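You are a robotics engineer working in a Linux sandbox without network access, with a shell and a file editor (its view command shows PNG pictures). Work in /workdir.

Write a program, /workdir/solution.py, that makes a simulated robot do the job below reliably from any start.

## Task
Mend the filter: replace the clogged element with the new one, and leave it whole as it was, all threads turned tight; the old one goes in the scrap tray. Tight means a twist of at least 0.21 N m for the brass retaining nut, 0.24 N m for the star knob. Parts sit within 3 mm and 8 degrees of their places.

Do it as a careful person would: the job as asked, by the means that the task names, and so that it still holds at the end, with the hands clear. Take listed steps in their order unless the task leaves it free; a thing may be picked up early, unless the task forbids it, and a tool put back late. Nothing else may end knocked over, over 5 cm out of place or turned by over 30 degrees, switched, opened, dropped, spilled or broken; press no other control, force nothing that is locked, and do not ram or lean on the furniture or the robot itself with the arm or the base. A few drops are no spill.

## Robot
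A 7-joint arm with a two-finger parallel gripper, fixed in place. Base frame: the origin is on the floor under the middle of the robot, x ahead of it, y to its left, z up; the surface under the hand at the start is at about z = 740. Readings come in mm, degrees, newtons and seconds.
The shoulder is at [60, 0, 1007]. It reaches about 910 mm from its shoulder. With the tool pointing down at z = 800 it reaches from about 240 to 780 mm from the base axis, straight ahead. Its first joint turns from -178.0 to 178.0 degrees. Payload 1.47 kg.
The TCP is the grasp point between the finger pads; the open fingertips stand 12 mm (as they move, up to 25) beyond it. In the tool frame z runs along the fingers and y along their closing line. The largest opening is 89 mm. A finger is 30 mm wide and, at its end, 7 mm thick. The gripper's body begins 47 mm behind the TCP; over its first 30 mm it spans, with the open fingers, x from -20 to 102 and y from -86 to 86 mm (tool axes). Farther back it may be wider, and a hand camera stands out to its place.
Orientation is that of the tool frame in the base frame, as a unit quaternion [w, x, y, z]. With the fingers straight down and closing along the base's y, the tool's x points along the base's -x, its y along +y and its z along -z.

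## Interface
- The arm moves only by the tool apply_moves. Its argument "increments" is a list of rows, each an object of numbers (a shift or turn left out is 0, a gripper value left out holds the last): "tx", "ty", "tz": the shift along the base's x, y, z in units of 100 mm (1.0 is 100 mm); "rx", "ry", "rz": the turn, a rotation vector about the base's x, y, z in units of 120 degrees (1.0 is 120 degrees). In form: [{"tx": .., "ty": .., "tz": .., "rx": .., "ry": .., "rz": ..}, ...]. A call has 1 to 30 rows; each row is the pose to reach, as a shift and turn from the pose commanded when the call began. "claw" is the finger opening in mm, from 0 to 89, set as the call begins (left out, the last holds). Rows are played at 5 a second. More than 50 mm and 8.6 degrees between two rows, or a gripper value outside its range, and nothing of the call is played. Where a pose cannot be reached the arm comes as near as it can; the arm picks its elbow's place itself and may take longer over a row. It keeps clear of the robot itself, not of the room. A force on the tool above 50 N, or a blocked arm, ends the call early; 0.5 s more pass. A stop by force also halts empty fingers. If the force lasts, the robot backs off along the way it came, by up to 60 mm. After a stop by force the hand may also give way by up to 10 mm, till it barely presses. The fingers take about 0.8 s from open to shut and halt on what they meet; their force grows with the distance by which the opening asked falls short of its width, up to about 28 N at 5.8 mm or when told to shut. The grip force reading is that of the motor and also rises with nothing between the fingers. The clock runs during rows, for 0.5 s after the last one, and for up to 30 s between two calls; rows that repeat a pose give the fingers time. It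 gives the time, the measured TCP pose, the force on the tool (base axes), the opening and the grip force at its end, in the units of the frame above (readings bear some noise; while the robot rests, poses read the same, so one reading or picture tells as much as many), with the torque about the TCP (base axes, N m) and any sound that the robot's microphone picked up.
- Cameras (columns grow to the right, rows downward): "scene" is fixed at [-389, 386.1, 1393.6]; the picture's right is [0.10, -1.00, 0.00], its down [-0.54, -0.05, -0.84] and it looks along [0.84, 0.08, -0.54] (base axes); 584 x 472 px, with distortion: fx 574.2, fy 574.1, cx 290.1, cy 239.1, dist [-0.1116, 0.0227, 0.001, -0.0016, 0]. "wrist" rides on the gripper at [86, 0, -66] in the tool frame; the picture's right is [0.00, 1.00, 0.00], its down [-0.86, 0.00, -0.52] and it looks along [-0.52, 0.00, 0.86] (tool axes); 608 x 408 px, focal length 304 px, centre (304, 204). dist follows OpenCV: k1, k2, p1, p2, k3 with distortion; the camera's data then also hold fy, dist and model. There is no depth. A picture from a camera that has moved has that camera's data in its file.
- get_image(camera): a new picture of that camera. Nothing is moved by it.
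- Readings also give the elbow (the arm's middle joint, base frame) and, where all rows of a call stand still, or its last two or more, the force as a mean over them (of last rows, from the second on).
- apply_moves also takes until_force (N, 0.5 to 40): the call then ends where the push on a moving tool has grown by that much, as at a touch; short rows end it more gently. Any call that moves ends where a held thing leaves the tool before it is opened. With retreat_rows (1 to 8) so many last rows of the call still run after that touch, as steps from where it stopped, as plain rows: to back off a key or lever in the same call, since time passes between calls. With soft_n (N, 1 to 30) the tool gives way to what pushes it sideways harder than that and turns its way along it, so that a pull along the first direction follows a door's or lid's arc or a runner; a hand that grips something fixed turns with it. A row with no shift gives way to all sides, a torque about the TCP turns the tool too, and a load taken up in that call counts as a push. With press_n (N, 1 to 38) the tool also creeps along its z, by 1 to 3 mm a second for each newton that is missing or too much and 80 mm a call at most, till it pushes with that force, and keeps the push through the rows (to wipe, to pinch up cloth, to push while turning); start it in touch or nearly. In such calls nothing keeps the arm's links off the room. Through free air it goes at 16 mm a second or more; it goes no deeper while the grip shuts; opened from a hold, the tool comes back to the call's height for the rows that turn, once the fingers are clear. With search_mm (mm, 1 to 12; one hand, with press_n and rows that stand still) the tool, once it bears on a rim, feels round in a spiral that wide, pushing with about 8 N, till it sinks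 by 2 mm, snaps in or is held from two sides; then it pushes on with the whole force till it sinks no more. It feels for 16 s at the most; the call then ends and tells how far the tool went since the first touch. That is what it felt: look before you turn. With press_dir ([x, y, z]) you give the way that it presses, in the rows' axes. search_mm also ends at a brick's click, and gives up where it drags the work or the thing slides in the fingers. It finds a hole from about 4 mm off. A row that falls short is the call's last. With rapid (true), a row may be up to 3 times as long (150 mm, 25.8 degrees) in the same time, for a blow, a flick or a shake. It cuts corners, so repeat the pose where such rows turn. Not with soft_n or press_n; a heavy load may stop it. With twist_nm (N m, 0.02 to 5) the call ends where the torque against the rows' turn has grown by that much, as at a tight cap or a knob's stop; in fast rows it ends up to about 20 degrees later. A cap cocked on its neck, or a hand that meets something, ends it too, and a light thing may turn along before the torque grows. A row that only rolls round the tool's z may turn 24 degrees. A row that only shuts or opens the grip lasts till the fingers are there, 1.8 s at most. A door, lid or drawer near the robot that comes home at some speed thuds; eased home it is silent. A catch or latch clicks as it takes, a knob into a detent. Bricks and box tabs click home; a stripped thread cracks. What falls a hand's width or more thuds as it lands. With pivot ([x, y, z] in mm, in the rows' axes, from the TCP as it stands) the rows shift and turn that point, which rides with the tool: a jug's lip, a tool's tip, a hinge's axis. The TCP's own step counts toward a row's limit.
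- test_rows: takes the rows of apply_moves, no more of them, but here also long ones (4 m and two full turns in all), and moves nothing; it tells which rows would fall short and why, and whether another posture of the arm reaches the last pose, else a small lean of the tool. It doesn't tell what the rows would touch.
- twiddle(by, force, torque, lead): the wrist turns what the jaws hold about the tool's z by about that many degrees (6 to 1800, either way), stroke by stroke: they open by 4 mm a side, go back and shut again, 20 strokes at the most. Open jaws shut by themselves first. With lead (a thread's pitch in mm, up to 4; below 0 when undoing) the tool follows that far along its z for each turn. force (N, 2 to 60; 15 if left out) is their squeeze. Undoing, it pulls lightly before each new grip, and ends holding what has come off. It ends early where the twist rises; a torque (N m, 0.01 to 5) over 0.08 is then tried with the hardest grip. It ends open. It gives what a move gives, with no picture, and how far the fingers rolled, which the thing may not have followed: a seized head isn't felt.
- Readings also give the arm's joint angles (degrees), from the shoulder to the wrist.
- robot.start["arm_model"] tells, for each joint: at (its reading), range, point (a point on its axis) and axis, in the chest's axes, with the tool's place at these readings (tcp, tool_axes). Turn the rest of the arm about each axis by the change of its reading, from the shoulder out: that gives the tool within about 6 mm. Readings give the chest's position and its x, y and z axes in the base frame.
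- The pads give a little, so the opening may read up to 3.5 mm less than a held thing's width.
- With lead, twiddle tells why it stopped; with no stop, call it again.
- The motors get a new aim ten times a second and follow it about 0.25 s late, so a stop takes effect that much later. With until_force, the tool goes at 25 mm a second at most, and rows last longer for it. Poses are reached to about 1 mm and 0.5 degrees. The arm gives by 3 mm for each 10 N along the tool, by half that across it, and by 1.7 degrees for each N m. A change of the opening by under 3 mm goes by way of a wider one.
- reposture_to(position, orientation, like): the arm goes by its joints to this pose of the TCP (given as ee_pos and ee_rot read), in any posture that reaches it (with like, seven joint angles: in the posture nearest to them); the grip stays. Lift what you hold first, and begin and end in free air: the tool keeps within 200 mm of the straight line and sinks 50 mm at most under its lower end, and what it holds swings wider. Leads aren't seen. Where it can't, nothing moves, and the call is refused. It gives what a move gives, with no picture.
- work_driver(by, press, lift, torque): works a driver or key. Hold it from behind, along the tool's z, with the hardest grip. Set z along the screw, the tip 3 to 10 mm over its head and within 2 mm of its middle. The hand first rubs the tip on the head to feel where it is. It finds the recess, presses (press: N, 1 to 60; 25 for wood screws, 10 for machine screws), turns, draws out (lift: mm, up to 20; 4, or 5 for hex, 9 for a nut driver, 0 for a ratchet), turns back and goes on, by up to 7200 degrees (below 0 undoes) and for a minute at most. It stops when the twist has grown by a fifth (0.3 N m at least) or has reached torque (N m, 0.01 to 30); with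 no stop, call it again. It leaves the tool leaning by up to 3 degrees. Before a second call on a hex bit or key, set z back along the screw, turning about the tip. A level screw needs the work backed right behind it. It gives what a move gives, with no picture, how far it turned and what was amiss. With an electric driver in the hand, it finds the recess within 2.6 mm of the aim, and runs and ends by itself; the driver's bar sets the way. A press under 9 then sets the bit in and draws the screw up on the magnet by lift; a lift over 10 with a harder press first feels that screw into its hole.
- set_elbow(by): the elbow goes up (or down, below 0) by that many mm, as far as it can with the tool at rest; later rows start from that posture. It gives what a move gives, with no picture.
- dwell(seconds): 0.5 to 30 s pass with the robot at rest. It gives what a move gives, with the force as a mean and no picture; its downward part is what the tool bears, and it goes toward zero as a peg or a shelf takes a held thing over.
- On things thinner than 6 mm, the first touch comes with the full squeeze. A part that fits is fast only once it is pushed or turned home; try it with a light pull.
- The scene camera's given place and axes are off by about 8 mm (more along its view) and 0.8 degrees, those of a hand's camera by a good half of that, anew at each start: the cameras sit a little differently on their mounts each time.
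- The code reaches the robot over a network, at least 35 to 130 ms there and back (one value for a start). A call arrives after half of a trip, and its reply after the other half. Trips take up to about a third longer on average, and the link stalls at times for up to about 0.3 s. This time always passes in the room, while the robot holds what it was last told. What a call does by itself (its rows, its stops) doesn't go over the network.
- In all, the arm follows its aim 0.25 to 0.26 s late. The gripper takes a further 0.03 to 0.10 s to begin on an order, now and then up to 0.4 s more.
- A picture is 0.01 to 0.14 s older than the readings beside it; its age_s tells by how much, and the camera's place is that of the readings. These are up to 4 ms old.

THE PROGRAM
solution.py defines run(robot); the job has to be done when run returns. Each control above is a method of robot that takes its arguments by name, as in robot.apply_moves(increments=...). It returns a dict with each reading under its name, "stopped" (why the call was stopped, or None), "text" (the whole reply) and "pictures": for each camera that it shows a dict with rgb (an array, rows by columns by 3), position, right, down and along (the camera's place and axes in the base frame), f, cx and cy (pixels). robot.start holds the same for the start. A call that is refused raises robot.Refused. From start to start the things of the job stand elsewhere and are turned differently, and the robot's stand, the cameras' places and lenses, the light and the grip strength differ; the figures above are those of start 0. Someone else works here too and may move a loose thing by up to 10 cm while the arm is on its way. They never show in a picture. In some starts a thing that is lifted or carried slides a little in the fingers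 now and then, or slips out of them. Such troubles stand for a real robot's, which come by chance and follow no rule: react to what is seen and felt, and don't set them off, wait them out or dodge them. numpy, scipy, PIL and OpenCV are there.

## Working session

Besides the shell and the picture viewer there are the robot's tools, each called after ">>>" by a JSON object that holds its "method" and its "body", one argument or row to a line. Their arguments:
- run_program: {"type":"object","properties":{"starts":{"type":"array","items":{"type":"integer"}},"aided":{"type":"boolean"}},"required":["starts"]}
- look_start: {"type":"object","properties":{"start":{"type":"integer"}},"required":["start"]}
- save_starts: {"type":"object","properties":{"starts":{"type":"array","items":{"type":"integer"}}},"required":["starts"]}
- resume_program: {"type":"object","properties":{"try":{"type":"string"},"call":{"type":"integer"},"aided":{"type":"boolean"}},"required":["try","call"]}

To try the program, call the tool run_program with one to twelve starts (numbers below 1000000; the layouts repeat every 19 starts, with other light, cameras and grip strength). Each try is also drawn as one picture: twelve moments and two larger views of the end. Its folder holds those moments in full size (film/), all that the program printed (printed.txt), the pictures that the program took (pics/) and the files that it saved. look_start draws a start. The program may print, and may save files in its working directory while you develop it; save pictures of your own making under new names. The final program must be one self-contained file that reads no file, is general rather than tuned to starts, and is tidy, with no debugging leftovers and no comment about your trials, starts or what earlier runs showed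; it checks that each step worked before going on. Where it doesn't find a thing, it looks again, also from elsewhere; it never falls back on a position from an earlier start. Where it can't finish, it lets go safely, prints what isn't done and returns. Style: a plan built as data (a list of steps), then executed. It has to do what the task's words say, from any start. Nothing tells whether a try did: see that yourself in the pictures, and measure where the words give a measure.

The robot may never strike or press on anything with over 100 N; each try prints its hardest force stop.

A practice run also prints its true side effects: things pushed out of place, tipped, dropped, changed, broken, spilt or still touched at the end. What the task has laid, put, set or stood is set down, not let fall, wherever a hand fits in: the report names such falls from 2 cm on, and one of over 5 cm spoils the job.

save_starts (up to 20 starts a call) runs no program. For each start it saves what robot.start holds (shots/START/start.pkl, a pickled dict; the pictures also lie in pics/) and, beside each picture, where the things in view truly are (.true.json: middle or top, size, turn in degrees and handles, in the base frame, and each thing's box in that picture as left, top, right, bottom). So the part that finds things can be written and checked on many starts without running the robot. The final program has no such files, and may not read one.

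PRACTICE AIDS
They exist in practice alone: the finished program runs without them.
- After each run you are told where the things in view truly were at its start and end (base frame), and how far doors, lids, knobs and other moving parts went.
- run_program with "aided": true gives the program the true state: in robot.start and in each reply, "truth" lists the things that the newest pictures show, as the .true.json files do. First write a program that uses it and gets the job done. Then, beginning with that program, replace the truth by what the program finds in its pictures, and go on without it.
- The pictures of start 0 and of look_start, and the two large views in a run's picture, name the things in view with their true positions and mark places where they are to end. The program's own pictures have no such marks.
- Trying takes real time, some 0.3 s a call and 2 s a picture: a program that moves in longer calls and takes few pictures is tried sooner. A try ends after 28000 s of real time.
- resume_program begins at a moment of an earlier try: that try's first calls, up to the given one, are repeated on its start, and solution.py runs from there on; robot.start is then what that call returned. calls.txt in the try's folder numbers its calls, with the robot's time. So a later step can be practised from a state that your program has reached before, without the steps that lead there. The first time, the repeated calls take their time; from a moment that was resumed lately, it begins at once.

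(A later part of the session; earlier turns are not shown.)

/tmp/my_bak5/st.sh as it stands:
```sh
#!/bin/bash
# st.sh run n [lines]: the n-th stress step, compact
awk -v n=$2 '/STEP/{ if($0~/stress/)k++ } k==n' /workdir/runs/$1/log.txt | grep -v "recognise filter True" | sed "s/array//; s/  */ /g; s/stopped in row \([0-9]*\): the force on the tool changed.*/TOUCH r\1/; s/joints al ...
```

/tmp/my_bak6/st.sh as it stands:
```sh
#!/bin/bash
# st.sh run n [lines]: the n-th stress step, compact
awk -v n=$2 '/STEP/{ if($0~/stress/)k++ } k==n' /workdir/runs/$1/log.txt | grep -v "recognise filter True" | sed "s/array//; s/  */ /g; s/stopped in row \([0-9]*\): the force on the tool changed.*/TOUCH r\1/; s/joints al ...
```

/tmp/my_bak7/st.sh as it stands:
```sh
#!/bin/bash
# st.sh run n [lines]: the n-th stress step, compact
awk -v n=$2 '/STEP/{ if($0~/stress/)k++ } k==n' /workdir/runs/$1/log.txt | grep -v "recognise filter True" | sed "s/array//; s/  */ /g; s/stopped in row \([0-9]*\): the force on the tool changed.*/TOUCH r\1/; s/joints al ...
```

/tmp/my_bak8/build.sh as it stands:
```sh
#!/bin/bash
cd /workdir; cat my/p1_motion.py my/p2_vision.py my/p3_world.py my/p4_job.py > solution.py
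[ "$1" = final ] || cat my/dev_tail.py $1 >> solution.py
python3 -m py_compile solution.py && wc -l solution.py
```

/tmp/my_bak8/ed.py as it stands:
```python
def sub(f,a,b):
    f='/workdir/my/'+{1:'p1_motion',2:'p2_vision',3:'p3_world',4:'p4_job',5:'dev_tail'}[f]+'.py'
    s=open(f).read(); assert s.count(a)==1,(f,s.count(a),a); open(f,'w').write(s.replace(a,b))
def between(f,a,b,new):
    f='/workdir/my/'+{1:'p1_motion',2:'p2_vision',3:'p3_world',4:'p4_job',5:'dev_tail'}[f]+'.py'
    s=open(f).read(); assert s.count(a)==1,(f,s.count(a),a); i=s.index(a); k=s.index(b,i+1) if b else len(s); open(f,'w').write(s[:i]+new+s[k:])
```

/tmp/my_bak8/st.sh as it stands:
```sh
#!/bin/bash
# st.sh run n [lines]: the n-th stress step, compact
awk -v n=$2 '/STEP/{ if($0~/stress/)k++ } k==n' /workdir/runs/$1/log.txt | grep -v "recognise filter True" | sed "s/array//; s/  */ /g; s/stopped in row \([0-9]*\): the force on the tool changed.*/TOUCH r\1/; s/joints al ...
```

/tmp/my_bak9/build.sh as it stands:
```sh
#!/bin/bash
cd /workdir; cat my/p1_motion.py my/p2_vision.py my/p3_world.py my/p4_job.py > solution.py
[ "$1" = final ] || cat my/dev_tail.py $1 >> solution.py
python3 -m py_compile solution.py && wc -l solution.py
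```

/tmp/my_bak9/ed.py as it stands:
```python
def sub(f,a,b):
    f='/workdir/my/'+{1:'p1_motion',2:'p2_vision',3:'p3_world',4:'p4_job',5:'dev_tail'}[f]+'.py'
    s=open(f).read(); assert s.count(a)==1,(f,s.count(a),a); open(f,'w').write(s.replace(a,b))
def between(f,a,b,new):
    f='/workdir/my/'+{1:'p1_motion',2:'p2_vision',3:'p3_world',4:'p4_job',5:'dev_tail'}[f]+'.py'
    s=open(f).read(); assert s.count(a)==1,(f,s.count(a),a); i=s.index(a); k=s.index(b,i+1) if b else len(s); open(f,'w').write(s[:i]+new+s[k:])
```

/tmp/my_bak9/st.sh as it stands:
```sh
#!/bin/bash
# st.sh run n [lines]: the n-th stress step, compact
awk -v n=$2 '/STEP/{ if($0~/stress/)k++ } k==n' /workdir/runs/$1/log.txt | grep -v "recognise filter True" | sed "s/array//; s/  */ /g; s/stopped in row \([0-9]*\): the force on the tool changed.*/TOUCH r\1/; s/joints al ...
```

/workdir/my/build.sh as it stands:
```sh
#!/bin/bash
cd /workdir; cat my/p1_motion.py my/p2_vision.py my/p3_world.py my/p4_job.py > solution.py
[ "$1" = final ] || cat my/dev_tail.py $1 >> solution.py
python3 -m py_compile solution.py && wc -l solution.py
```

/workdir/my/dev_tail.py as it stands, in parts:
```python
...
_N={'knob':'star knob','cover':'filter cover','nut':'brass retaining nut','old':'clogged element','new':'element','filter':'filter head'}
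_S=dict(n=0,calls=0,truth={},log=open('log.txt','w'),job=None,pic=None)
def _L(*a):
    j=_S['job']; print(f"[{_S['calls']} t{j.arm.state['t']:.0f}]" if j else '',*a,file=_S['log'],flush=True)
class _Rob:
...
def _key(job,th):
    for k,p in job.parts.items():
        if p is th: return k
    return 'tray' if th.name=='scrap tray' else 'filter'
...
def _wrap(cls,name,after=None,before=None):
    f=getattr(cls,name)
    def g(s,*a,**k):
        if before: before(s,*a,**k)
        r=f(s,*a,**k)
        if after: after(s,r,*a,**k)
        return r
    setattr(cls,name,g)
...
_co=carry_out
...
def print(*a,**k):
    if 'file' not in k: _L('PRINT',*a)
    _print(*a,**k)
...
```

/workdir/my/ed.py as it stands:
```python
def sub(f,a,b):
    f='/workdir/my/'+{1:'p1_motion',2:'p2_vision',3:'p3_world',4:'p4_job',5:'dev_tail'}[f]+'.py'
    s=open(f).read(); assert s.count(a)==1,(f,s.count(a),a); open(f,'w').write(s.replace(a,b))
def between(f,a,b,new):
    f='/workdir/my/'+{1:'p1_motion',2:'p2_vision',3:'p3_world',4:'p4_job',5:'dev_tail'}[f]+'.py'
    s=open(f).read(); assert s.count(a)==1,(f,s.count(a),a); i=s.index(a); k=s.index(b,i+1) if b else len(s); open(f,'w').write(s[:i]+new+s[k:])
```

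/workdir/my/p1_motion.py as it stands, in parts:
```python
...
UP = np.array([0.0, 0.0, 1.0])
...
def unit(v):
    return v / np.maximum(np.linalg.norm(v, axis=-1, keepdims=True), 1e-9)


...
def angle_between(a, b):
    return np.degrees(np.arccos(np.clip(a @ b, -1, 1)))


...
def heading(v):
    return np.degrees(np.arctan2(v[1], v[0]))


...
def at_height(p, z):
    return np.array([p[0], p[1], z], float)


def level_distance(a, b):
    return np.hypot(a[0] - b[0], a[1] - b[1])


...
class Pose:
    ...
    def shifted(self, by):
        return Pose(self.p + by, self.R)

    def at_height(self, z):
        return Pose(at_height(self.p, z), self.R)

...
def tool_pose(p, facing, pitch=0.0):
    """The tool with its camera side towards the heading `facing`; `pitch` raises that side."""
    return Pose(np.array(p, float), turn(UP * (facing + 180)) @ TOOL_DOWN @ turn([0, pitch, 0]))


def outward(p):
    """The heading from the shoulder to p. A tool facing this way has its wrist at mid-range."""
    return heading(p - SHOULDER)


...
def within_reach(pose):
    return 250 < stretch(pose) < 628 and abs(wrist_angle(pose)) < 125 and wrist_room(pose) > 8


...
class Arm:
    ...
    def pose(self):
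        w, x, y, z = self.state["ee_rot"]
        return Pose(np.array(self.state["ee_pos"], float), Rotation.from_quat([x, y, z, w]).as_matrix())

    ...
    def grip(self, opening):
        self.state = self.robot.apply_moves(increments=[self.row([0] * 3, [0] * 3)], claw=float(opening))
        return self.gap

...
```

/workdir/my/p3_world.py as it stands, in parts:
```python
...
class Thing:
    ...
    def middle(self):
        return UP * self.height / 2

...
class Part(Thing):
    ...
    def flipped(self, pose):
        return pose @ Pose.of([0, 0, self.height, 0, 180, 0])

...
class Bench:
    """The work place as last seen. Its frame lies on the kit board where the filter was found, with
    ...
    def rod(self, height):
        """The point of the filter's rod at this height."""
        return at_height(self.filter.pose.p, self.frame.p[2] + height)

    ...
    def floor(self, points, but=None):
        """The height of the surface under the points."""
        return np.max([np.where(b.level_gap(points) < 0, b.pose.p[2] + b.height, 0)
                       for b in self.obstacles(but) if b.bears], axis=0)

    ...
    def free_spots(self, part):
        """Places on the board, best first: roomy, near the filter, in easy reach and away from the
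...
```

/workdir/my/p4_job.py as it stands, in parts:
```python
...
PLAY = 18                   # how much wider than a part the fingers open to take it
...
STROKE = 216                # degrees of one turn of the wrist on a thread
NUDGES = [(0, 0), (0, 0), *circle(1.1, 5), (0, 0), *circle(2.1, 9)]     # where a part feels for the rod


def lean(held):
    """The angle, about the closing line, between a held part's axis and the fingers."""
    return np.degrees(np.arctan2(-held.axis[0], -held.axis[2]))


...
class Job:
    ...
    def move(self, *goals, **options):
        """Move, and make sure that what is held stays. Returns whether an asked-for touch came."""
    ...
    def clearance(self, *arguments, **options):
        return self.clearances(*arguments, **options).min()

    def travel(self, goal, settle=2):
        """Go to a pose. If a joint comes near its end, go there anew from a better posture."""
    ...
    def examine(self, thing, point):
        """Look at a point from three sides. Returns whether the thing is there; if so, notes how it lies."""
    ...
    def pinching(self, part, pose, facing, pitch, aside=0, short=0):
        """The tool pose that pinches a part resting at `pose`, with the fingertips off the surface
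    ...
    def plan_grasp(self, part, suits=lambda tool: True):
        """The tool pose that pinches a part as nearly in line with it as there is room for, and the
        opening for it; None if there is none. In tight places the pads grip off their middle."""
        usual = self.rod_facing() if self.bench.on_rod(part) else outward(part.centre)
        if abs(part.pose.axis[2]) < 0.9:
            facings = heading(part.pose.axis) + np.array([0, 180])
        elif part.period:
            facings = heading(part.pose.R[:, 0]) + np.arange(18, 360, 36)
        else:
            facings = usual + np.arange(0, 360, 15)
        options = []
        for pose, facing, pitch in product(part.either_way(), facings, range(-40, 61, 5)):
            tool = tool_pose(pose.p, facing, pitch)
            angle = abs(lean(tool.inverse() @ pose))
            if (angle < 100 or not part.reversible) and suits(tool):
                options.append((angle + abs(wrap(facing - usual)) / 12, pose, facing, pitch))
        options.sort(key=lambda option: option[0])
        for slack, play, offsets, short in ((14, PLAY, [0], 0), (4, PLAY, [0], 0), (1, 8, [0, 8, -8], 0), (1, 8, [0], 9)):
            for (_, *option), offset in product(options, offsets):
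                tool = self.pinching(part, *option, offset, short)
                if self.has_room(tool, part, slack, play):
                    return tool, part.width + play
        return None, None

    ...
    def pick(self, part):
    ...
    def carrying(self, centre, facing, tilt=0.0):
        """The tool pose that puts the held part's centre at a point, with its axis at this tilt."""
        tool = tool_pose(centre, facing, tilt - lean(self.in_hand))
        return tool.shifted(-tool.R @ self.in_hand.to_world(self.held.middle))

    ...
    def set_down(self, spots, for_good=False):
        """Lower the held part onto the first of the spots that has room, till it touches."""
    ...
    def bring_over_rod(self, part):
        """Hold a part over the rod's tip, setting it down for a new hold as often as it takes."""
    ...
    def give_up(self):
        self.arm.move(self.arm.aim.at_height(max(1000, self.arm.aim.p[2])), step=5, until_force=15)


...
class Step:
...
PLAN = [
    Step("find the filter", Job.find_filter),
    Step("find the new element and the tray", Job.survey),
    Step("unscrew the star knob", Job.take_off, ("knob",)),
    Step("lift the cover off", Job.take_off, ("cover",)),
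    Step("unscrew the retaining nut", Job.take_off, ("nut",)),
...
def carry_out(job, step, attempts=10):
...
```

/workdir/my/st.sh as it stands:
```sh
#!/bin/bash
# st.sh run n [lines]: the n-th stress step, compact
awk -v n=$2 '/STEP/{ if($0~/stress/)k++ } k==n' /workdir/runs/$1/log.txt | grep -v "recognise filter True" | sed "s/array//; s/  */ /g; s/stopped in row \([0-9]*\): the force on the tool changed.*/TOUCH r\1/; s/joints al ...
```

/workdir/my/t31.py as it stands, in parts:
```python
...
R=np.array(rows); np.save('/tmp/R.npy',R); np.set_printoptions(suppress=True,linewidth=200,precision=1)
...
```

```bash
cd /workdir; cat > /tmp/e.py <<'E'
exec(open('/workdir/my/ed.py').read())
sub(4,'''        for slack, play, offsets, short in ((14, PLAY, [0], 0), (4, PLAY, [0], 0), (1, 8, [0, 8, -8], 0), (1, 8, [0], 9)):
            for (_, *option), offset in product(options, offsets):
                tool = self.pinching(part, *option, offset, short)
''','''        for slack, play, asides, short in GRASPS:
            for (_, *option), aside in product(options, asides):
                tool = self.pinching(part, *option, aside, short)
''')
sub(4,'''where a part feels for the rod
''','''where a part feels for the rod

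# From the roomiest grasp to the tightest: the hand's clearance, the fingers' play, and how far the
# pads may bear aside of the part's pinch point and short of it.
GRASPS = [(14, PLAY, [0], 0), (4, PLAY, [0], 0), (1, 8, [0, 8, -8], 0), (1, 8, [0], 9)]
''')
sub(4,'''        opening for it; None if there is none. In tight places the pads grip off their middle."""''','''        opening for it; None if there is none."""''')
E
python3 /tmp/e.py; cat > my/x_cover.py <<'E'

# ---- practice only: lay parts in awkward places on purpose
_R=np.random.default_rng(); _D=dict(drop=None)
def _tr(j,p): j.robot.get_image(camera='wrist'); t=_S['truth'].get(_N[_key(j,p)]); return t and (t['centre'],t['tilt'])
def _lay(j,p,x,y,h):
    g=Job.plan_grasp
    Job.plan_grasp=lambda j,q,s=lambda t:True: g(j,q,lambda t:s(t) and (q is not p or 38<angle_between(t.axis,-UP)<52 and t.R[2,0]>0))
    try: j.pick(p)
    finally: Job.plan_grasp=g
    spot=(j.bench.tray.pose.p+j.bench.frame.R@[x-195,y-95,0]); h+=heading(j.bench.frame.R[:,0]); tilt=90*np.sign(lean(j.in_hand))
    for up,facing in product(range(12,50,4),_R.permutation([h,h+180])):
        g=j.carrying(at_height(spot,j.bench.floor(spot)+p.radius+up),facing,tilt)
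        if within_reach(g) and within_reach(g.shifted(UP*50)) and j.clearance([g],[p.width+10],loaded=False)>3: break
    else: _L('CANNOT LAY'); j.set_down(j.bench.free_spots(p)); return
    j.travel(g.shifted(UP*50)); j.move(g,step=10,settle=2); j.arm.grip(p.width+10); j.arm.move(g.shifted(UP*70)); j.arm.grip(0)
    _L('LAID',p.name,x,y,'from',up,_tr(j,p)); j.move(settle=1)
def _invert(j,p):
    ex,fi,rc=Job.examine,Job.find,Bench.recognise
    Job.examine=lambda *a:True; Job.find=lambda *a:None; Bench.recognise=lambda *a:True
    try:
        p.pose=p.flipped(p.pose); j.pick(p); j.set_down(j.bench.free_spots(p))
        Job.examine=ex; j.examine(p,p.centre); Job.examine=lambda *a:True
        p.pose=p.flipped(p.pose); j.pick(p); j.set_down(j.bench.free_spots(p))
    finally: Job.examine,Job.find,Bench.recognise=ex,fi,rc
    _L('INVERTED',p.name,_tr(j,p))
    for j.steep in _R.permutation([False,True]): j.examine(p,p.centre)
def _throw(j,p):
    j.pick(p); spots=j.bench.free_spots(p); spot=spots[_R.integers(min(8,len(spots)))]
    aims=[j.bench.tray.pose.p,j.bench.rod(0)]
    to=unit(at_height(min(aims,key=lambda q:level_distance(q,spot)*_R.uniform(.6,1.4))-spot,0))
    g=tool_pose(spot+UP*(p.height+_R.uniform(70,130)),outward(spot),_R.uniform(-10,25)); j.travel(g)
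    j.arm.move(g.shifted(to*_R.uniform(15,40)),step=40,claw=float(p.width+12)); j.arm.grip(0); _L('DROPPED',p.name); j.move(settle=1)
def _stress(j,name):
    p=j.parts[name]; act,_D['drop']=_D['drop'],None
    if act: act[0](j,p,*act[1:])
    j.bring_over_rod(p); _L('OVER ROD',name,_tr(j,p)); _D['res']=(_tr(j,p) or [0,None])[1]
    j.set_down(j.bench.free_spots(p))
def run(robot):
    np.set_printoptions(legacy='1.25',suppress=True)
    j=Job(_Rob(robot)); res=[]; U=lambda a,b:int(_R.uniform(a,b))
    for st in PLAN[:4]: 
        if not carry_out(j,st): return
    other=[(195+U(-30,30),35-31,0),(195-26,95,90),(195,95+26,0),(U(-100,60),170+31,0)]
    for name,act in [('cover',(_lay,104,U(30,100),90)),('cover',(_invert,)),('cover',(_lay,*other[U(0,4)])),('new',(_lay,*[(113,U(30,100),90),(195-36,95,90),(U(-100,60),192,0)][U(0,3)])),('cover',(_throw,))]:
        _L('==== STEP stress',name,act[0].__name__,act[1:]); _D.update(drop=act,res=None); t0=j.arm.state['t']; ok=_co(j,Step('stress '+name,_stress,(name,)),4); res.append((name,act[0].__name__,act[1:],ok,_D['res'],round(j.arm.state['t']-t0)))
        if not ok: j.give_up(); break
    _pk.dump(_S.get('trace'),open('trace.pkl','wb')); print(res)
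_wrap(Job,'drag_out',lambda j,r,p:_L('SHOVED',_D['pre2'],'->',_tr(j,p)),lambda j,p:_D.update(pre2=_tr(j,p)))
_wrap(Job,'make_room',None,lambda j,p:_L('MAKEROOM',_key(j,p)))
_wrap(Part,'odds',lambda p,r,q,v:_S.setdefault('sc',[]).append(('odds',round(float(r),2))))
E
my/build.sh my/x_cover.py
```

```text
1885 solution.py
```

>>> {"method": "run_program", "body": {
  "starts": [1013,2010,1007,1010,1016,2004,2006,2012],
  "aided": true
}}

```text
start 1013: the program ran to its end; ended at 1352 s after 830 calls; force stops 0; side effects: none; picture: runs/035_start1013/film.png
truly, at the start (base frame, mm): element middle [279.0, 569.0, 786.0], turned -94.0 degrees; filter cover middle [240.0, 453.0, 835.0], turned -45.0 degrees; star knob middle [240.0, 453.0, 891.0], turned -45.0 degrees; scrap tray top [445.0, 382.0, 762.0], turned -45.0 degrees; scrap tray middle [445.0, 382.0, 773.0], turned -45.0 degrees; filter head middle [240.0, 453.0, 829.0], turned -45.0 degrees; filter kit board middle [255.0, 467.0, 749.0], turned -45.0 degrees
truly, at the end (base frame, mm): element middle [281.0, 563.0, 786.0], turned -96.0 degrees; filter cover middle [370.0, 476.0, 803.0], turned 76.0 degrees; brass retaining nut middle [240.0, 452.0, 860.0], turned -45.0 degrees; star knob middle [148.0, 572.0, 769.0], turned 83.0 degrees; clogged element middle [240.0, 452.0, 824.0], turned -45.0 degrees; scrap tray top [445.0, 382.0, 762.0], turned -45.0 degrees; filter head middle [240.0, 452.0, 829.0], turned -45.0 degrees; filter kit board middle [255.0, 467.0, 749.0], turned -45.0 degrees; filter leaflet middle [474.0, 716.0, 873.0], turned -26.0 degrees; scrap tray middle [445.0, 382.0, 773.0], turned -45.0 degrees; knurled collet nut middle [42.0, 792.0, 752.0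], turned 135.0 degrees; knurled collet nut middle [89.0, 839.0, 752.0], turned 135.0 degrees; knurled collet nut middle [136.0, 885.0, 752.0], turned 135.0 degrees
stress cover: the cover does not sit well in the fingers
stress cover: the cover slipped out of the fingers
stress new: the new element does not get in line with the fingers
stress new: the new element slipped out of the fingers
stress new: the new element slipped out of the fingers
stress new: the new element slipped out of the fingers
[('cover', '_lay', (104, 91, 90), True, 0, 71), ('cover', '_invert', (), True, 0, 281), ('cover', '_lay', (195, 121, 0), True, 0, 182), ('new', '_lay', (159, 95, 90), False, None, 588)]

start 2010: the program ran to its end; ended at 1478 s after 743 calls; force stops 0; side effects: none; picture: runs/035_start2010/film.png
truly, at the start (base frame, mm): element middle [490.0, 386.0, 786.0], turned 99.0 degrees; filter cover middle [440.0, 250.0, 835.0], turned -90.0 degrees; star knob middle [440.0, 250.0, 891.0], turned -90.0 degrees; scrap tray top [535.0, 55.0, 762.0], turned -90.0 degrees; filter head middle [440.0, 250.0, 829.0], turned -90.0 degrees
truly, at the end (base frame, mm): element middle [549.0, 175.0, 786.0], turned 140.0 degrees; filter cover middle [548.0, 301.0, 803.0], turned -63.0 degrees; brass retaining nut middle [440.0, 250.0, 860.0], turned -90.0 degrees; star knob middle [459.0, 425.0, 769.0], turned -25.0 degrees; clogged element middle [440.0, 250.0, 824.0], turned -90.0 degrees; scrap tray top [536.0, 57.0, 762.0], turned -90.0 degrees; scrap tray middle [536.0, 57.0, 773.0], turned -90.0 degrees; filter head middle [440.0, 250.0, 829.0], turned -90.0 degrees; filter kit board middle [460.0, 250.0, 749.0], turned -90.0 degrees; filter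 leaflet middle [819.0, 155.0, 873.0], turned -109.0 degrees
stress cover: the cover slipped out of the fingers
stress cover: the cover slipped out of the fingers
stress cover: the cover slipped out of the fingers
stress new: the new element slipped out of the fingers
stress new: the fingers do not get round the new element
stress new: the fingers do not get round the new element
stress new: the new element does not get in line with the fingers
[('cover', '_lay', (104, 44, 90), True, 0, 184), ('cover', '_invert', (), True, 1, 296), ('cover', '_lay', (-36, 201, 0), True, 0, 184), ('new', '_lay', (113, 64, 90), False, None, 575)]

start 1007: the program ran to its end; ended at 546 s after 275 calls; force stops 0; side effects: none; picture: runs/035_start1007/film.png
truly, at the start (base frame, mm): element middle [252.0, 593.0, 786.0], turned -9.0 degrees; filter cover middle [240.0, 453.0, 835.0], turned -45.0 degrees; star knob middle [240.0, 453.0, 891.0], turned -45.0 degrees; scrap tray top [445.0, 382.0, 762.0], turned -45.0 degrees; filter head middle [240.0, 453.0, 829.0], turned -45.0 degrees; filter kit board middle [255.0, 467.0, 749.0], turned -45.0 degrees
truly, at the end (base frame, mm): element middle [252.0, 593.0, 786.0], turned -9.0 degrees; filter cover middle [495.0, 581.0, 769.0], turned 57.0 degrees; brass retaining nut middle [241.0, 452.0, 860.0], turned -45.0 degrees; star knob middle [130.0, 589.0, 769.0], turned 84.0 degrees; clogged element middle [241.0, 452.0, 824.0], turned -45.0 degrees; scrap tray top [446.0, 382.0, 762.0], turned -45.0 degrees; filter head middle [241.0, 452.0, 829.0], turned -45.0 degrees; scrap tray middle [446.0, 382.0, 773.0], turned -45.0 degrees; filter kit board middle [255.0, 467.0, 749.0], turned -45.0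 degrees; filter leaflet middle [450.0, 749.0, 873.0], turned -33.0 degrees
stress cover: the cover slipped out of the fingers
stress cover: the cover slipped out of the fingers
stress cover: the cover slipped out of the fingers
stress cover: the cover slipped out of the fingers
[('cover', '_lay', (104, 77, 90), False, 0, 321)]

start 1010: the program ran to its end; ended at 1442 s after 855 calls; force stops 0; side effects: fl scrap was pushed out of place; picture: runs/035_start1010/film.png
truly, at the start (base frame, mm): element middle [631.0, 286.0, 768.0], turned 134.0 degrees; filter cover middle [440.0, 100.0, 835.0], turned -90.0 degrees; star knob middle [440.0, 100.0, 891.0], turned -90.0 degrees; scrap tray top [535.0, -95.0, 762.0], turned -90.0 degrees; filter head middle [440.0, 100.0, 829.0], turned -90.0 degrees; filter kit board middle [460.0, 100.0, 749.0], turned -90.0 degrees
truly, at the end (base frame, mm): element middle [570.0, 276.0, 786.0], turned 43.0 degrees; filter cover middle [570.0, 51.0, 803.0], turned 130.0 degrees; brass retaining nut middle [440.0, 100.0, 860.0], turned -90.0 degrees; star knob middle [459.0, 250.0, 769.0], turned 32.0 degrees; clogged element middle [440.0, 100.0, 824.0], turned -90.0 degrees; scrap tray top [676.0, 24.0, 776.0], turned 7.0 degrees; filter head middle [440.0, 100.0, 829.0], turned -90.0 degrees; knurled collet nut middle [540.0, 480.0, 752.0], turned 90.0 degrees; knurled collet nut middle [606.0, 480.0, 752.0], turned 90.0 degrees; filter kit board middle [460.0, 100.0, 749.0], turned -90.0 degrees; knurled collet nut middle [672.0, 480.0, 752.0], turned 90.0 degrees; white banded end mill middle [559.0, 549.0, 781.0], turned -90.0 degrees; scrap tray middle [670.0, 23.0, 785.0], turned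 7.0 degrees; yellow banded spot drill middle [607.0, 549.0, 781.0], turned -90.0 degrees; red banded ball mill middle [655.0, 549.0, 781.0], turned -90.0 degrees; knurled collet nut middle [738.0, 480.0, 752.0], turned 90.0 degrees
stress cover: the cover slipped out of the fingers
stress cover: the cover slipped out of the fingers
stress new: the new element slipped out of the fingers
stress new: the new element does not get in line with the fingers
stress new: the new element does not get in line with the fingers
stress new: the new element does not get in line with the fingers
[('cover', '_lay', (104, 54, 90), True, 0, 171), ('cover', '_invert', (), True, 1, 244), ('cover', '_lay', (195, 121, 0), True, 0, 168), ('new', '_lay', (-31, 192, 0), False, None, 629)]

start 1016: the program ran to its end; ended at 1183 s after 739 calls; force stops 0; side effects: none; picture: runs/035_start1016/film.png
truly, at the start (base frame, mm): element middle [253.0, 735.0, 786.0], turned -61.0 degrees; filter cover middle [276.0, 488.0, 835.0], turned -45.0 degrees; star knob middle [276.0, 488.0, 891.0], turned -45.0 degrees; scrap tray top [481.0, 417.0, 762.0], turned -45.0 degrees
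truly, at the end (base frame, mm): element middle [348.0, 384.0, 786.0], turned -82.0 degrees; filter cover middle [384.0, 564.0, 803.0], turned 116.0 degrees; brass retaining nut middle [276.0, 488.0, 860.0], turned -45.0 degrees; star knob middle [182.0, 606.0, 769.0], turned 79.0 degrees; clogged element middle [276.0, 488.0, 824.0], turned -45.0 degrees; scrap tray top [481.0, 417.0, 762.0], turned -45.0 degrees; filter head middle [276.0, 488.0, 829.0], turned -45.0 degrees; scrap tray middle [481.0, 417.0, 773.0], turned -45.0 degrees; filter kit board middle [290.0, 502.0, 749.0], turned -45.0 degrees; filter leaflet middle [608.0, 704.0, 873.0], turned -43.0 degrees
stress cover: the cover does not sit well in the fingers
stress cover: the cover slipped out of the fingers
stress new: the new element slipped out of the fingers
stress new: the new element does not get in line with the fingers
stress new: the new element does not get in line with the fingers
stress new: the new element does not get in line with the fingers
[('cover', '_lay', (104, 76, 90), True, 0, 73), ('cover', '_invert', (), True, 0, 194), ('cover', '_lay', (195, 121, 0), True, 0, 172), ('new', '_lay', (113, 56, 90), False, None, 517)]

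start 2004: the program ran to its end; ended at 1360 s after 813 calls; force stops 0; side effects: none; picture: runs/035_start2004/film.png
truly, at the start (base frame, mm): element middle [253.0, 735.0, 786.0], turned -61.0 degrees; filter cover middle [276.0, 488.0, 835.0], turned -45.0 degrees; star knob middle [276.0, 488.0, 891.0], turned -45.0 degrees; scrap tray top [481.0, 417.0, 762.0], turned -45.0 degrees; scrap tray middle [481.0, 417.0, 773.0], turned -45.0 degrees
truly, at the end (base frame, mm): element middle [349.0, 382.0, 786.0], turned -82.0 degrees; filter cover middle [404.0, 544.0, 803.0], turned 159.0 degrees; brass retaining nut middle [276.0, 488.0, 860.0], turned -45.0 degrees; star knob middle [184.0, 607.0, 769.0], turned 79.0 degrees; clogged element middle [276.0, 488.0, 824.0], turned -45.0 degrees; scrap tray top [481.0, 417.0, 762.0], turned -45.0 degrees; filter head middle [276.0, 488.0, 829.0], turned -45.0 degrees; scrap tray middle [481.0, 417.0, 773.0], turned -45.0 degrees; filter kit board middle [290.0, 502.0, 749.0], turned -45.0 degrees; filter leaflet middle [608.0, 704.0, 873.0], turned -43.0 degrees
stress cover: the cover does not sit well in the fingers
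stress cover: the cover slipped out of the fingers
stress cover: the cover slipped out of the fingers
stress new: the new element slipped out of the fingers
stress new: the new element does not get in line with the fingers
stress new: the new element slipped out of the fingers
stress new: the new element does not get in line with the fingers
[('cover', '_lay', (104, 88, 90), True, 1, 75), ('cover', '_invert', (), True, 0, 204), ('cover', '_lay', (194, 4, 0), True, 1, 187), ('new', '_lay', (159, 95, 90), False, None, 658)]

start 2006: the program ran to its end; ended at 1342 s after 838 calls; force stops 0; side effects: none; picture: runs/035_start2006/film.png
truly, at the start (base frame, mm): element middle [95.0, 621.0, 786.0], turned -155.0 degrees; filter cover middle [205.0, 488.0, 835.0], turned -45.0 degrees; star knob middle [205.0, 488.0, 891.0], turned -45.0 degrees; scrap tray top [410.0, 417.0, 762.0], turned -45.0 degrees; scrap tray middle [410.0, 417.0, 773.0], turned -45.0 degrees
truly, at the end (base frame, mm): element middle [114.0, 608.0, 786.0], turned 136.0 degrees; filter cover middle [263.0, 615.0, 803.0], turned 137.0 degrees; brass retaining nut middle [205.0, 488.0, 860.0], turned -45.0 degrees; star knob middle [335.0, 512.0, 769.0], turned 62.0 degrees; clogged element middle [205.0, 488.0, 824.0], turned -45.0 degrees; scrap tray top [410.0, 417.0, 762.0], turned -45.0 degrees; filter head middle [205.0, 488.0, 829.0], turned -45.0 degrees; filter kit board middle [219.0, 502.0, 749.0], turned -45.0 degrees; knurled collet nut middle [7.0, 827.0, 752.0], turned 135.0 degrees; knurled collet nut middle [54.0, 874.0, 752.0], turned 135.0 degrees; white banded end mill middle [-28.0, 890.0, 781.0], turned -45.0 degrees; knurled collet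 nut middle [100.0, 921.0, 752.0], turned 135.0 degrees; yellow banded spot drill middle [6.0, 923.0, 781.0], turned -45.0 degrees; red banded ball mill middle [40.0, 957.0, 781.0], turned -45.0 degrees; scrap tray middle [410.0, 417.0, 773.0], turned -45.0 degrees; filter leaflet middle [499.0, 686.0, 873.0], turned -42.0 degrees
stress new: the new element does not get in line with the fingers
stress new: the new element does not get in line with the fingers
stress new: the new element does not get in line with the fingers
stress new: the new element does not get in line with the fingers
[('cover', '_lay', (104, 83, 90), True, 0, 81), ('cover', '_invert', (), True, 0, 257), ('cover', '_lay', (169, 95, 90), True, 0, 75), ('new', '_lay', (159, 95, 90), False, None, 695)]

start 2012: the program ran to its end; ended at 1494 s after 901 calls; force stops 0; side effects: none; picture: runs/035_start2012/film.png
truly, at the start (base frame, mm): element middle [452.0, 219.0, 786.0], turned -34.0 degrees; filter cover middle [440.0, 100.0, 835.0], turned -90.0 degrees; star knob middle [440.0, 100.0, 891.0], turned -90.0 degrees; scrap tray top [535.0, -95.0, 762.0], turned -90.0 degrees; scrap tray middle [535.0, -95.0, 773.0], turned -90.0 degrees; filter head middle [440.0, 100.0, 829.0], turned -90.0 degrees; filter kit board middle [460.0, 100.0, 749.0], turned -90.0 degrees
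truly, at the end (base frame, mm): element middle [570.0, 50.0, 786.0], turned 21.0 degrees; filter cover middle [548.0, 324.0, 803.0], turned -107.0 degrees; brass retaining nut middle [440.0, 100.0, 860.0], turned -90.0 degrees; star knob middle [569.0, 174.0, 769.0], turned 20.0 degrees; clogged element middle [440.0, 100.0, 824.0], turned -90.0 degrees; scrap tray top [535.0, -95.0, 762.0], turned -90.0 degrees; filter head middle [440.0, 100.0, 829.0], turned -90.0 degrees; scrap tray middle [535.0, -95.0, 773.0], turned -90.0 degrees; filter kit board middle [460.0, 100.0, 749.0], turned -90.0 degrees; filter leaflet middle [806.0, 71.0, 873.0], turned -104.0 degrees
stress cover: the cover slipped out of the fingers
stress new: the new element does not get in line with the fingers
stress new: the new element does not get in line with the fingers
stress new: the new element does not get in line with the fingers
stress new: the new element does not get in line with the fingers
[('cover', '_lay', (104, 51, 90), True, 0, 189), ('cover', '_invert', (), True, 0, 232), ('cover', '_lay', (169, 95, 90), True, 0, 135), ('new', '_lay', (159, 95, 90), False, None, 700)]
```

```bash
cd /workdir; my/st.sh 035_start1007 1 60 200; echo; my/st.sh 035_start1010 3 45 200
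```

```text
[121] ==== STEP stress cover _lay (104, 77, 90)
[121] grasp cover [367.2 503. 832.4] wrist -30 lean -40 play 18
[124] v25 rec cover True (0.9, 0) err [ 0.4 -0.5 0.6] tilt 0.0/0 [ 49.4 130.9 0. ] 
[124] grasp cover [367.2 502.6 832.4] wrist -30 lean -40 play 18
[127] v26 rec cover True (0.9, 0) err [ 0.3 -0.2 0.6] tilt 0.0/0 [ 49.1 131. 0. ] 
[129] CANNOT LAY
[129] rest [ 50. 130. 0.] -30 0
[131] v27 inspect cover 0.94 [-40.9, -0. , 62.1]), -40.0 -> [-40.6 0.1 62.3] -39.9 err [-0. -0.4 0.1] tilt 0.1/0 gap 57.6
[131] rest [ 50. 130. 0.] -30 0
[133]  {uf: 3} [367.9, 501.4, 832.4] F [-0.9, 0.2, 0.8] T 0.02 gap 57.6 | TOUCH r5
[142] v30 guess3 cover 0.79 [(0.79, 0), (0.11, 90), (0.6, 180), (0.79, 0), (0.6, 180), ('odds', 2.89), ('odds', 1.0)] err [-0. -0.6 0.6] tilt 0.0/0 [ 51. 131. 45.]
[142] grasp cover [368. 510.4 838.6] wrist 0 lean 0 play 18
[145] v31 rec cover True (0.84, 0) err [-0.1 -0.1 0.6] tilt 0.0/0 [ 50.2 130.8 0. ] 
[145] grasp cover [367.9 510.9 838.6] wrist 0 lean 0 play 18
[148] v32 rec cover True (0.9, 0) err [-0.4 -0.8 0.6] tilt 0.0/0 [ 50.5 130.2 0. ] 
[151]  {} [263.7, 464.9, 1017.6] F [-0.4, -0.5, 0.3] T 0.0 gap 0.0 | stopped in row 18: the held thing left the tool; the commanded pose is now the measured one | 
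[151] PRINT stress cover: the cover slipped out of the fingers
[155] v33 guess1 cover 0.76 [(0.76, 0), (0.31, 90), (0.76, 180), (0.1, 0)] err [-0.1 1. 0.6] tilt 180.0/180 [ 20. 214. 27.]
[162] v36 guess3 cover 0.75 [(0.61, 0), (0.08, 90), (0.75, 180), (0.75, 180), (0.61, 0), ('odds', 1.0), ('odds', 0.21)] err [ 0.1 -0.5 0.6] tilt 180.0/180 [ 22. 213. 27.]
[162] grasp cover [405. 578.8 776.6] wrist -30 lean 130 play 18
[165] v37 rec cover False (0.22, 180) err [ 0.1 -0.5 0.6] tilt 180.0/180 [ 21.6 213. 72. ] 
[172] v40 guess3 cover 0.73 [(0.62, 0), (0.1, 90), (0.73, 180), (0.73, 180), (0.62, 0), ('odds', 1.0), ('odds', 0.24)] err [ 0. -0.4 0.6] tilt 180.0/180 [ 22. 213. 27.]
[172] grasp cover [408.1 587.8 781.2] wrist 90 lean -165 play 18
[172] grasp cover [405. 578.9 776.6] wrist -30 lean 130 play 18
[178] rest [150. -46. 0.] -105 90
[180] v41 inspect cover 0.98 [ 48. , 0. , -26.9]), 130.1 -> [ 48.5 0.1 -27. ] 129.9 err [-1. 0. 0.2] tilt 89.8/90 gap 57.6
[180] rest [150. -46. 0.] -105 90
[182]  {uf: 3} [323.9, 310.8, 798.0] F [0.0, 0.6, -0.2] T 0.0 gap 57.0 | TOUCH r6
[191] v44 guess3 cover 0.89 [(0.11, 0), (0.89, 90), (0.14, 180), (0.89, 90), (0.77, 90), ('odds', 1.08), ('odds', 0.84)] err [ 0.1 -0.2 0.6] tilt 90.0/90 [151. -44. 29.]
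[191] grasp cover [344.1 303.9 795.7] wrist -109 lean 35 play 18
[195] v45 rec cover True (0.69, 90) err [ 0.3 -0.3 0.6] tilt 90.0/90 [108.8 -59.6 29. ] 
[195] grasp cover [344.2 303.7 795.7] wrist -109 lean 35 play 18
[198] v46 rec cover True (0.9, 90) err [ 0.2 -0.3 0.6] tilt 90.0/90 [108.8 -59.8 29. ] 
[200] rest [ 50. 130. 0.] 75 0
[201]  {} [346.1, 321.9, 878.7] F [0.2, 1.7, -0.5] T 0.01 gap 0.1 | stopped in row 9: the held thing left the tool; the commanded pose is now the measured one | 
[201] PRINT stress cover: the cover slipped out of the fingers
[205] v47 guess1 cover 0.81 [(0.25, 0), (0.81, 90), (0.25, 180), (0.05, 0)] err [0.2 1.1 0.6] tilt 90.0/90 [150. -43. 29.]
[212] v50 guess3 cover 0.9 [(0.12, 0), (0.9, 90), (0.14, 180), (0.9, 90), (0.78, 90), ('odds', 1.08), ('odds', 0.87)] err [0.5 0.6 0.6] tilt 90.0/90 [150. -43. 29.]
[212] grasp cover [344.6 305. 795.7] wrist -110 lean 35 play 18
[216] v51 rec cover True (0.67, 90) err [0.9 0.5 0.6] tilt 90.0/90 [108.8 -59. 29. ] 
[216] grasp cover [345. 304.8 795.7] wrist -110 lean 35 play 18
[219] v52 rec cover True (0.93, 90) err [0.7 0.4 0.6] tilt 90.0/90 [108.8 -59.3 29. ] 
[221] rest [ 50. 130. 0.] 75 0
[224] v53 inspect cover 0.91 [36.3, -0. , 67.1]), 35.0 -> [35.7 0.1 67.4] 34.9 err [ 0.6 -0. 0.3] tilt 0.2/0 gap 57.1
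[224] rest [ 50. 130. 0.] 75 0
[226]  {uf: 3} [376.5, 508.3, 834.3] F [-0.6, 0.0, 0.3] T 0.01 gap 57.1 | TOUCH r5
[236] v56 guess3 cover 0.8 [(0.79, 0), (0.1, 90), (0.6, 180), (0.8, 0), (0.6, 180), ('odds', 2.93), ('odds', 1.0)] err [0.2 0.1 0.6] tilt 0.0/0 [ 50. 130. 45.]
[236] grasp cover [367.2 511.1 838.6] wrist 0 lean 0 play 18
[239] v57 rec cover True (0.84, 0) err [ 0.5 -0.1 0.6] tilt 0.0/0 [ 50. 130.6 0. ] 
[239] grasp cover [367.5 510.9 838.6] wrist 0 lean 0 play 18
[242] v58 rec cover True (0.86, 0) err [ 0.3 -0.6 0.6] tilt 0.0/0 [ 50.1 130. 0. ] 
[246] v59 inspect cover 0.89 [ 1.1, 0. , 80.5]), 0.1 -> [ 1.8 0.1 80.3] 0.4 err [0.3 0.4 0.5] tilt 0.5/0 gap 57.8
[249] OVER ROD cover ([241.0, 452.0, 959.0], 0)
[250] rest [ 50. 130. 0.] 0 0
[251]  {} [366.3, 508.6, 885.3] F [-0.5, -0.2, 0.7] T 0.02 gap 0.0 | stopped in row 22: the held thing left the tool; the commanded pose is now the measured one | 
[251] PRINT stress cover: the cover slipped out of the fingers
[255] v61 guess1 cover 0.82 [(0.82, 0), (0.25, 90), (0.63, 180), (0.02, 0)] err [-0.1 0.4 0.6] tilt 0.0/0 [ 49. 130. 45.]
[262] v64 guess3 cover 0.79 [(0.79, 0), (0.13, 90), (0.59, 180), (0.79, 0), (0.59, 180), ('odds', 2.77), ('odds', 1.0)] err [-0.3 0.1 0.6] tilt 0.0/0 [ 49. 130. 45.]
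[262] grasp cover [366.7 511.1 838.6] wrist 0 lean 0 play 18
[265] v65 rec cover True (0.83, 0) err [0. 0.2 0.6] tilt 0.0/0 [ 49.4 130.4 0. ] 

[327] ==== STEP stress cover _lay (195, 121, 0)
[327] grasp cover [563.9 44.7 832.6] wrist -31 lean -40 play 18
[330] v80 rec cover True (0.91, 0) err [-0.4 -0.4 0.9] tilt 0.0/0 [ 50.8 130.4 -0. ] 
[330] grasp cover [563.3 44.4 832.6] wrist -31 lean -40 play 18
[333] v81 rec cover True (0.86, 0) err [-0.5 -0.5 0.9] tilt 0.0/0 [ 50.9 130.3 -0. ] 
[341] LAID cover 195 121 from 16 ([565.0, -95.0, 787.0], 90)
[342] PRINT stress cover: the cover slipped out of the fingers
[346] v82 guess1 cover 0.5 [(0.11, 0), (0.5, 90), (0.05, 180), (0.0, 0)] err [-0.6 5.3 4.9] tilt 90.0/90 [190. 124. 33.]
[353] v85 guess3 cover 0.64 [(0.1, 0), (0.6, 90), (0.11, 180), (0.27, 40), (0.59, 90), (0.29, 138), (0.64, 90), (0.56, 90), ('odds', 1.0), ('odds', 1.0)] err [-0. 1.5 4.9] tilt 90.0/90 [194. 124. 33.]
[353] grasp cover [564.7 -67.7 813.5] wrist 82 lean 70 play 8
[356] v86 rec cover True (0.61, 90) err [-0.3 1.5 4.9] tilt 90.0/90 [238.9 124.4 33. ] 
[356] grasp cover [564.4 -67.7 813.5] wrist 82 lean 70 play 8
[359] v87 rec cover True (0.41, 90) err [-0. 1. 4.9] tilt 90.0/90 [239.4 125.1 33. ] 
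[361] rest [ 50. 130. 0.] 90 90
[363] v88 inspect cover 0.85 [59.8, -0. , 44.9]), 70.2 -> [59. 0.1 50.1] 70.2 err [ 0.1 0.1 -0.2] tilt 90.0/90 gap 56.7
[363] rest [ 50. 130. 0.] 90 90
[365]  {uf: 3} [567.0, 77.1, 814.0] F [-0.9, 0.5, 0.5] T -0.03 gap 56.7 | TOUCH r6
[375] v91 guess3 cover 0.85 [(0.12, 0), (0.85, 90), (0.11, 180), (0.85, 90), (0.73, 90), ('odds', 1.0), ('odds', 1.0)] err [0.2 0.1 0.9] tilt 90.0/90 [ 51. 130. 29.]
[375] grasp cover [567.2 79.1 794.9] wrist 93 lean 30 play 18
[378] v92 rec cover True (0.8, 90) err [0.3 0.7 0.9] tilt 90.0/90 [ 95.5 134.2 29. ] 
[378] grasp cover [567.4 79.7 794.9] wrist 94 lean 30 play 18
[381] v93 rec cover True (0.6, 90) err [ 0.3 -0.1 0.9] tilt 90.0/90 [ 96.4 134.3 29. ] 
[383] rest [ 50. 130. 0.] 0 0
[385] v94 inspect cover 0.8 [32.2, 0. , 68.9]), 29.9 -> [30.5 0. 68.4] 29.3 err [ 0.4 -0.1 1. ] tilt 0.8/1 gap 57.1
[385] rest [ 50. 130. 0.] 0 0
[387]  {uf: 3} [577.4, 51.2, 833.8] F [-0.2, 0.3, 1.0] T -0.01 gap 57.1 | TOUCH r6
[396] v97 guess3 cover 0.76 [(0.77, 0), (0.14, 90), (0.45, 180), (0.76, 0), (0.44, 180), ('odds', 5.47), ('odds', 1.0)] err [0.6 0.3 0.9] tilt 0.0/0 [ 50. 130. 45.]
[396] grasp cover [570.6 50.3 838.9] wrist 0 lean 0 play 18
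[399] v98 rec cover True (0.71, 0) err [0.7 0.3 0.9] tilt 0.0/0 [ 50.2 130.5 0. ] 
[399] grasp cover [570.7 50.3 838.9] wrist 0 lean 0 play 18
[402] v99 rec cover True (0.81, 0) err [0.4 0.2 0.9] tilt 0.0/0 [ 50.2 130.2 0. ] 
[406] v100 inspect cover 0.76 [ 0. , -0. , 80.1]), -0.0 -> [ 0. 0. 80.1] 0.4 err [ 0.3 -0.2 0.4] tilt 0.5/0 gap 57.0
[409] OVER ROD cover ([441.0, 100.0, 959.0], 1)
[410] rest [ 50. 130. 0.] 0 0
[412] v102 inspect cover 0.85 [ 0. , 0. , 80.1]), 0.4 -> [-0.3 -0. 80.2] 0.4 err [-0.2 -0.3 0.7] tilt 0.2/0 gap 57.0
[412] rest [ 50. 130. 0.] 0 0
[414]  {uf: 3} [569.9, 50.7, 838.7] F [-1.0, -0.3, -0.2] T 0.0 gap 57.0 | TOUCH r6
[417] v103 rec cover True (0.71, 0) err [-0.1 -0.5 0.9] tilt 0.0/0 [ 49.9 129.7 0. ] 
```

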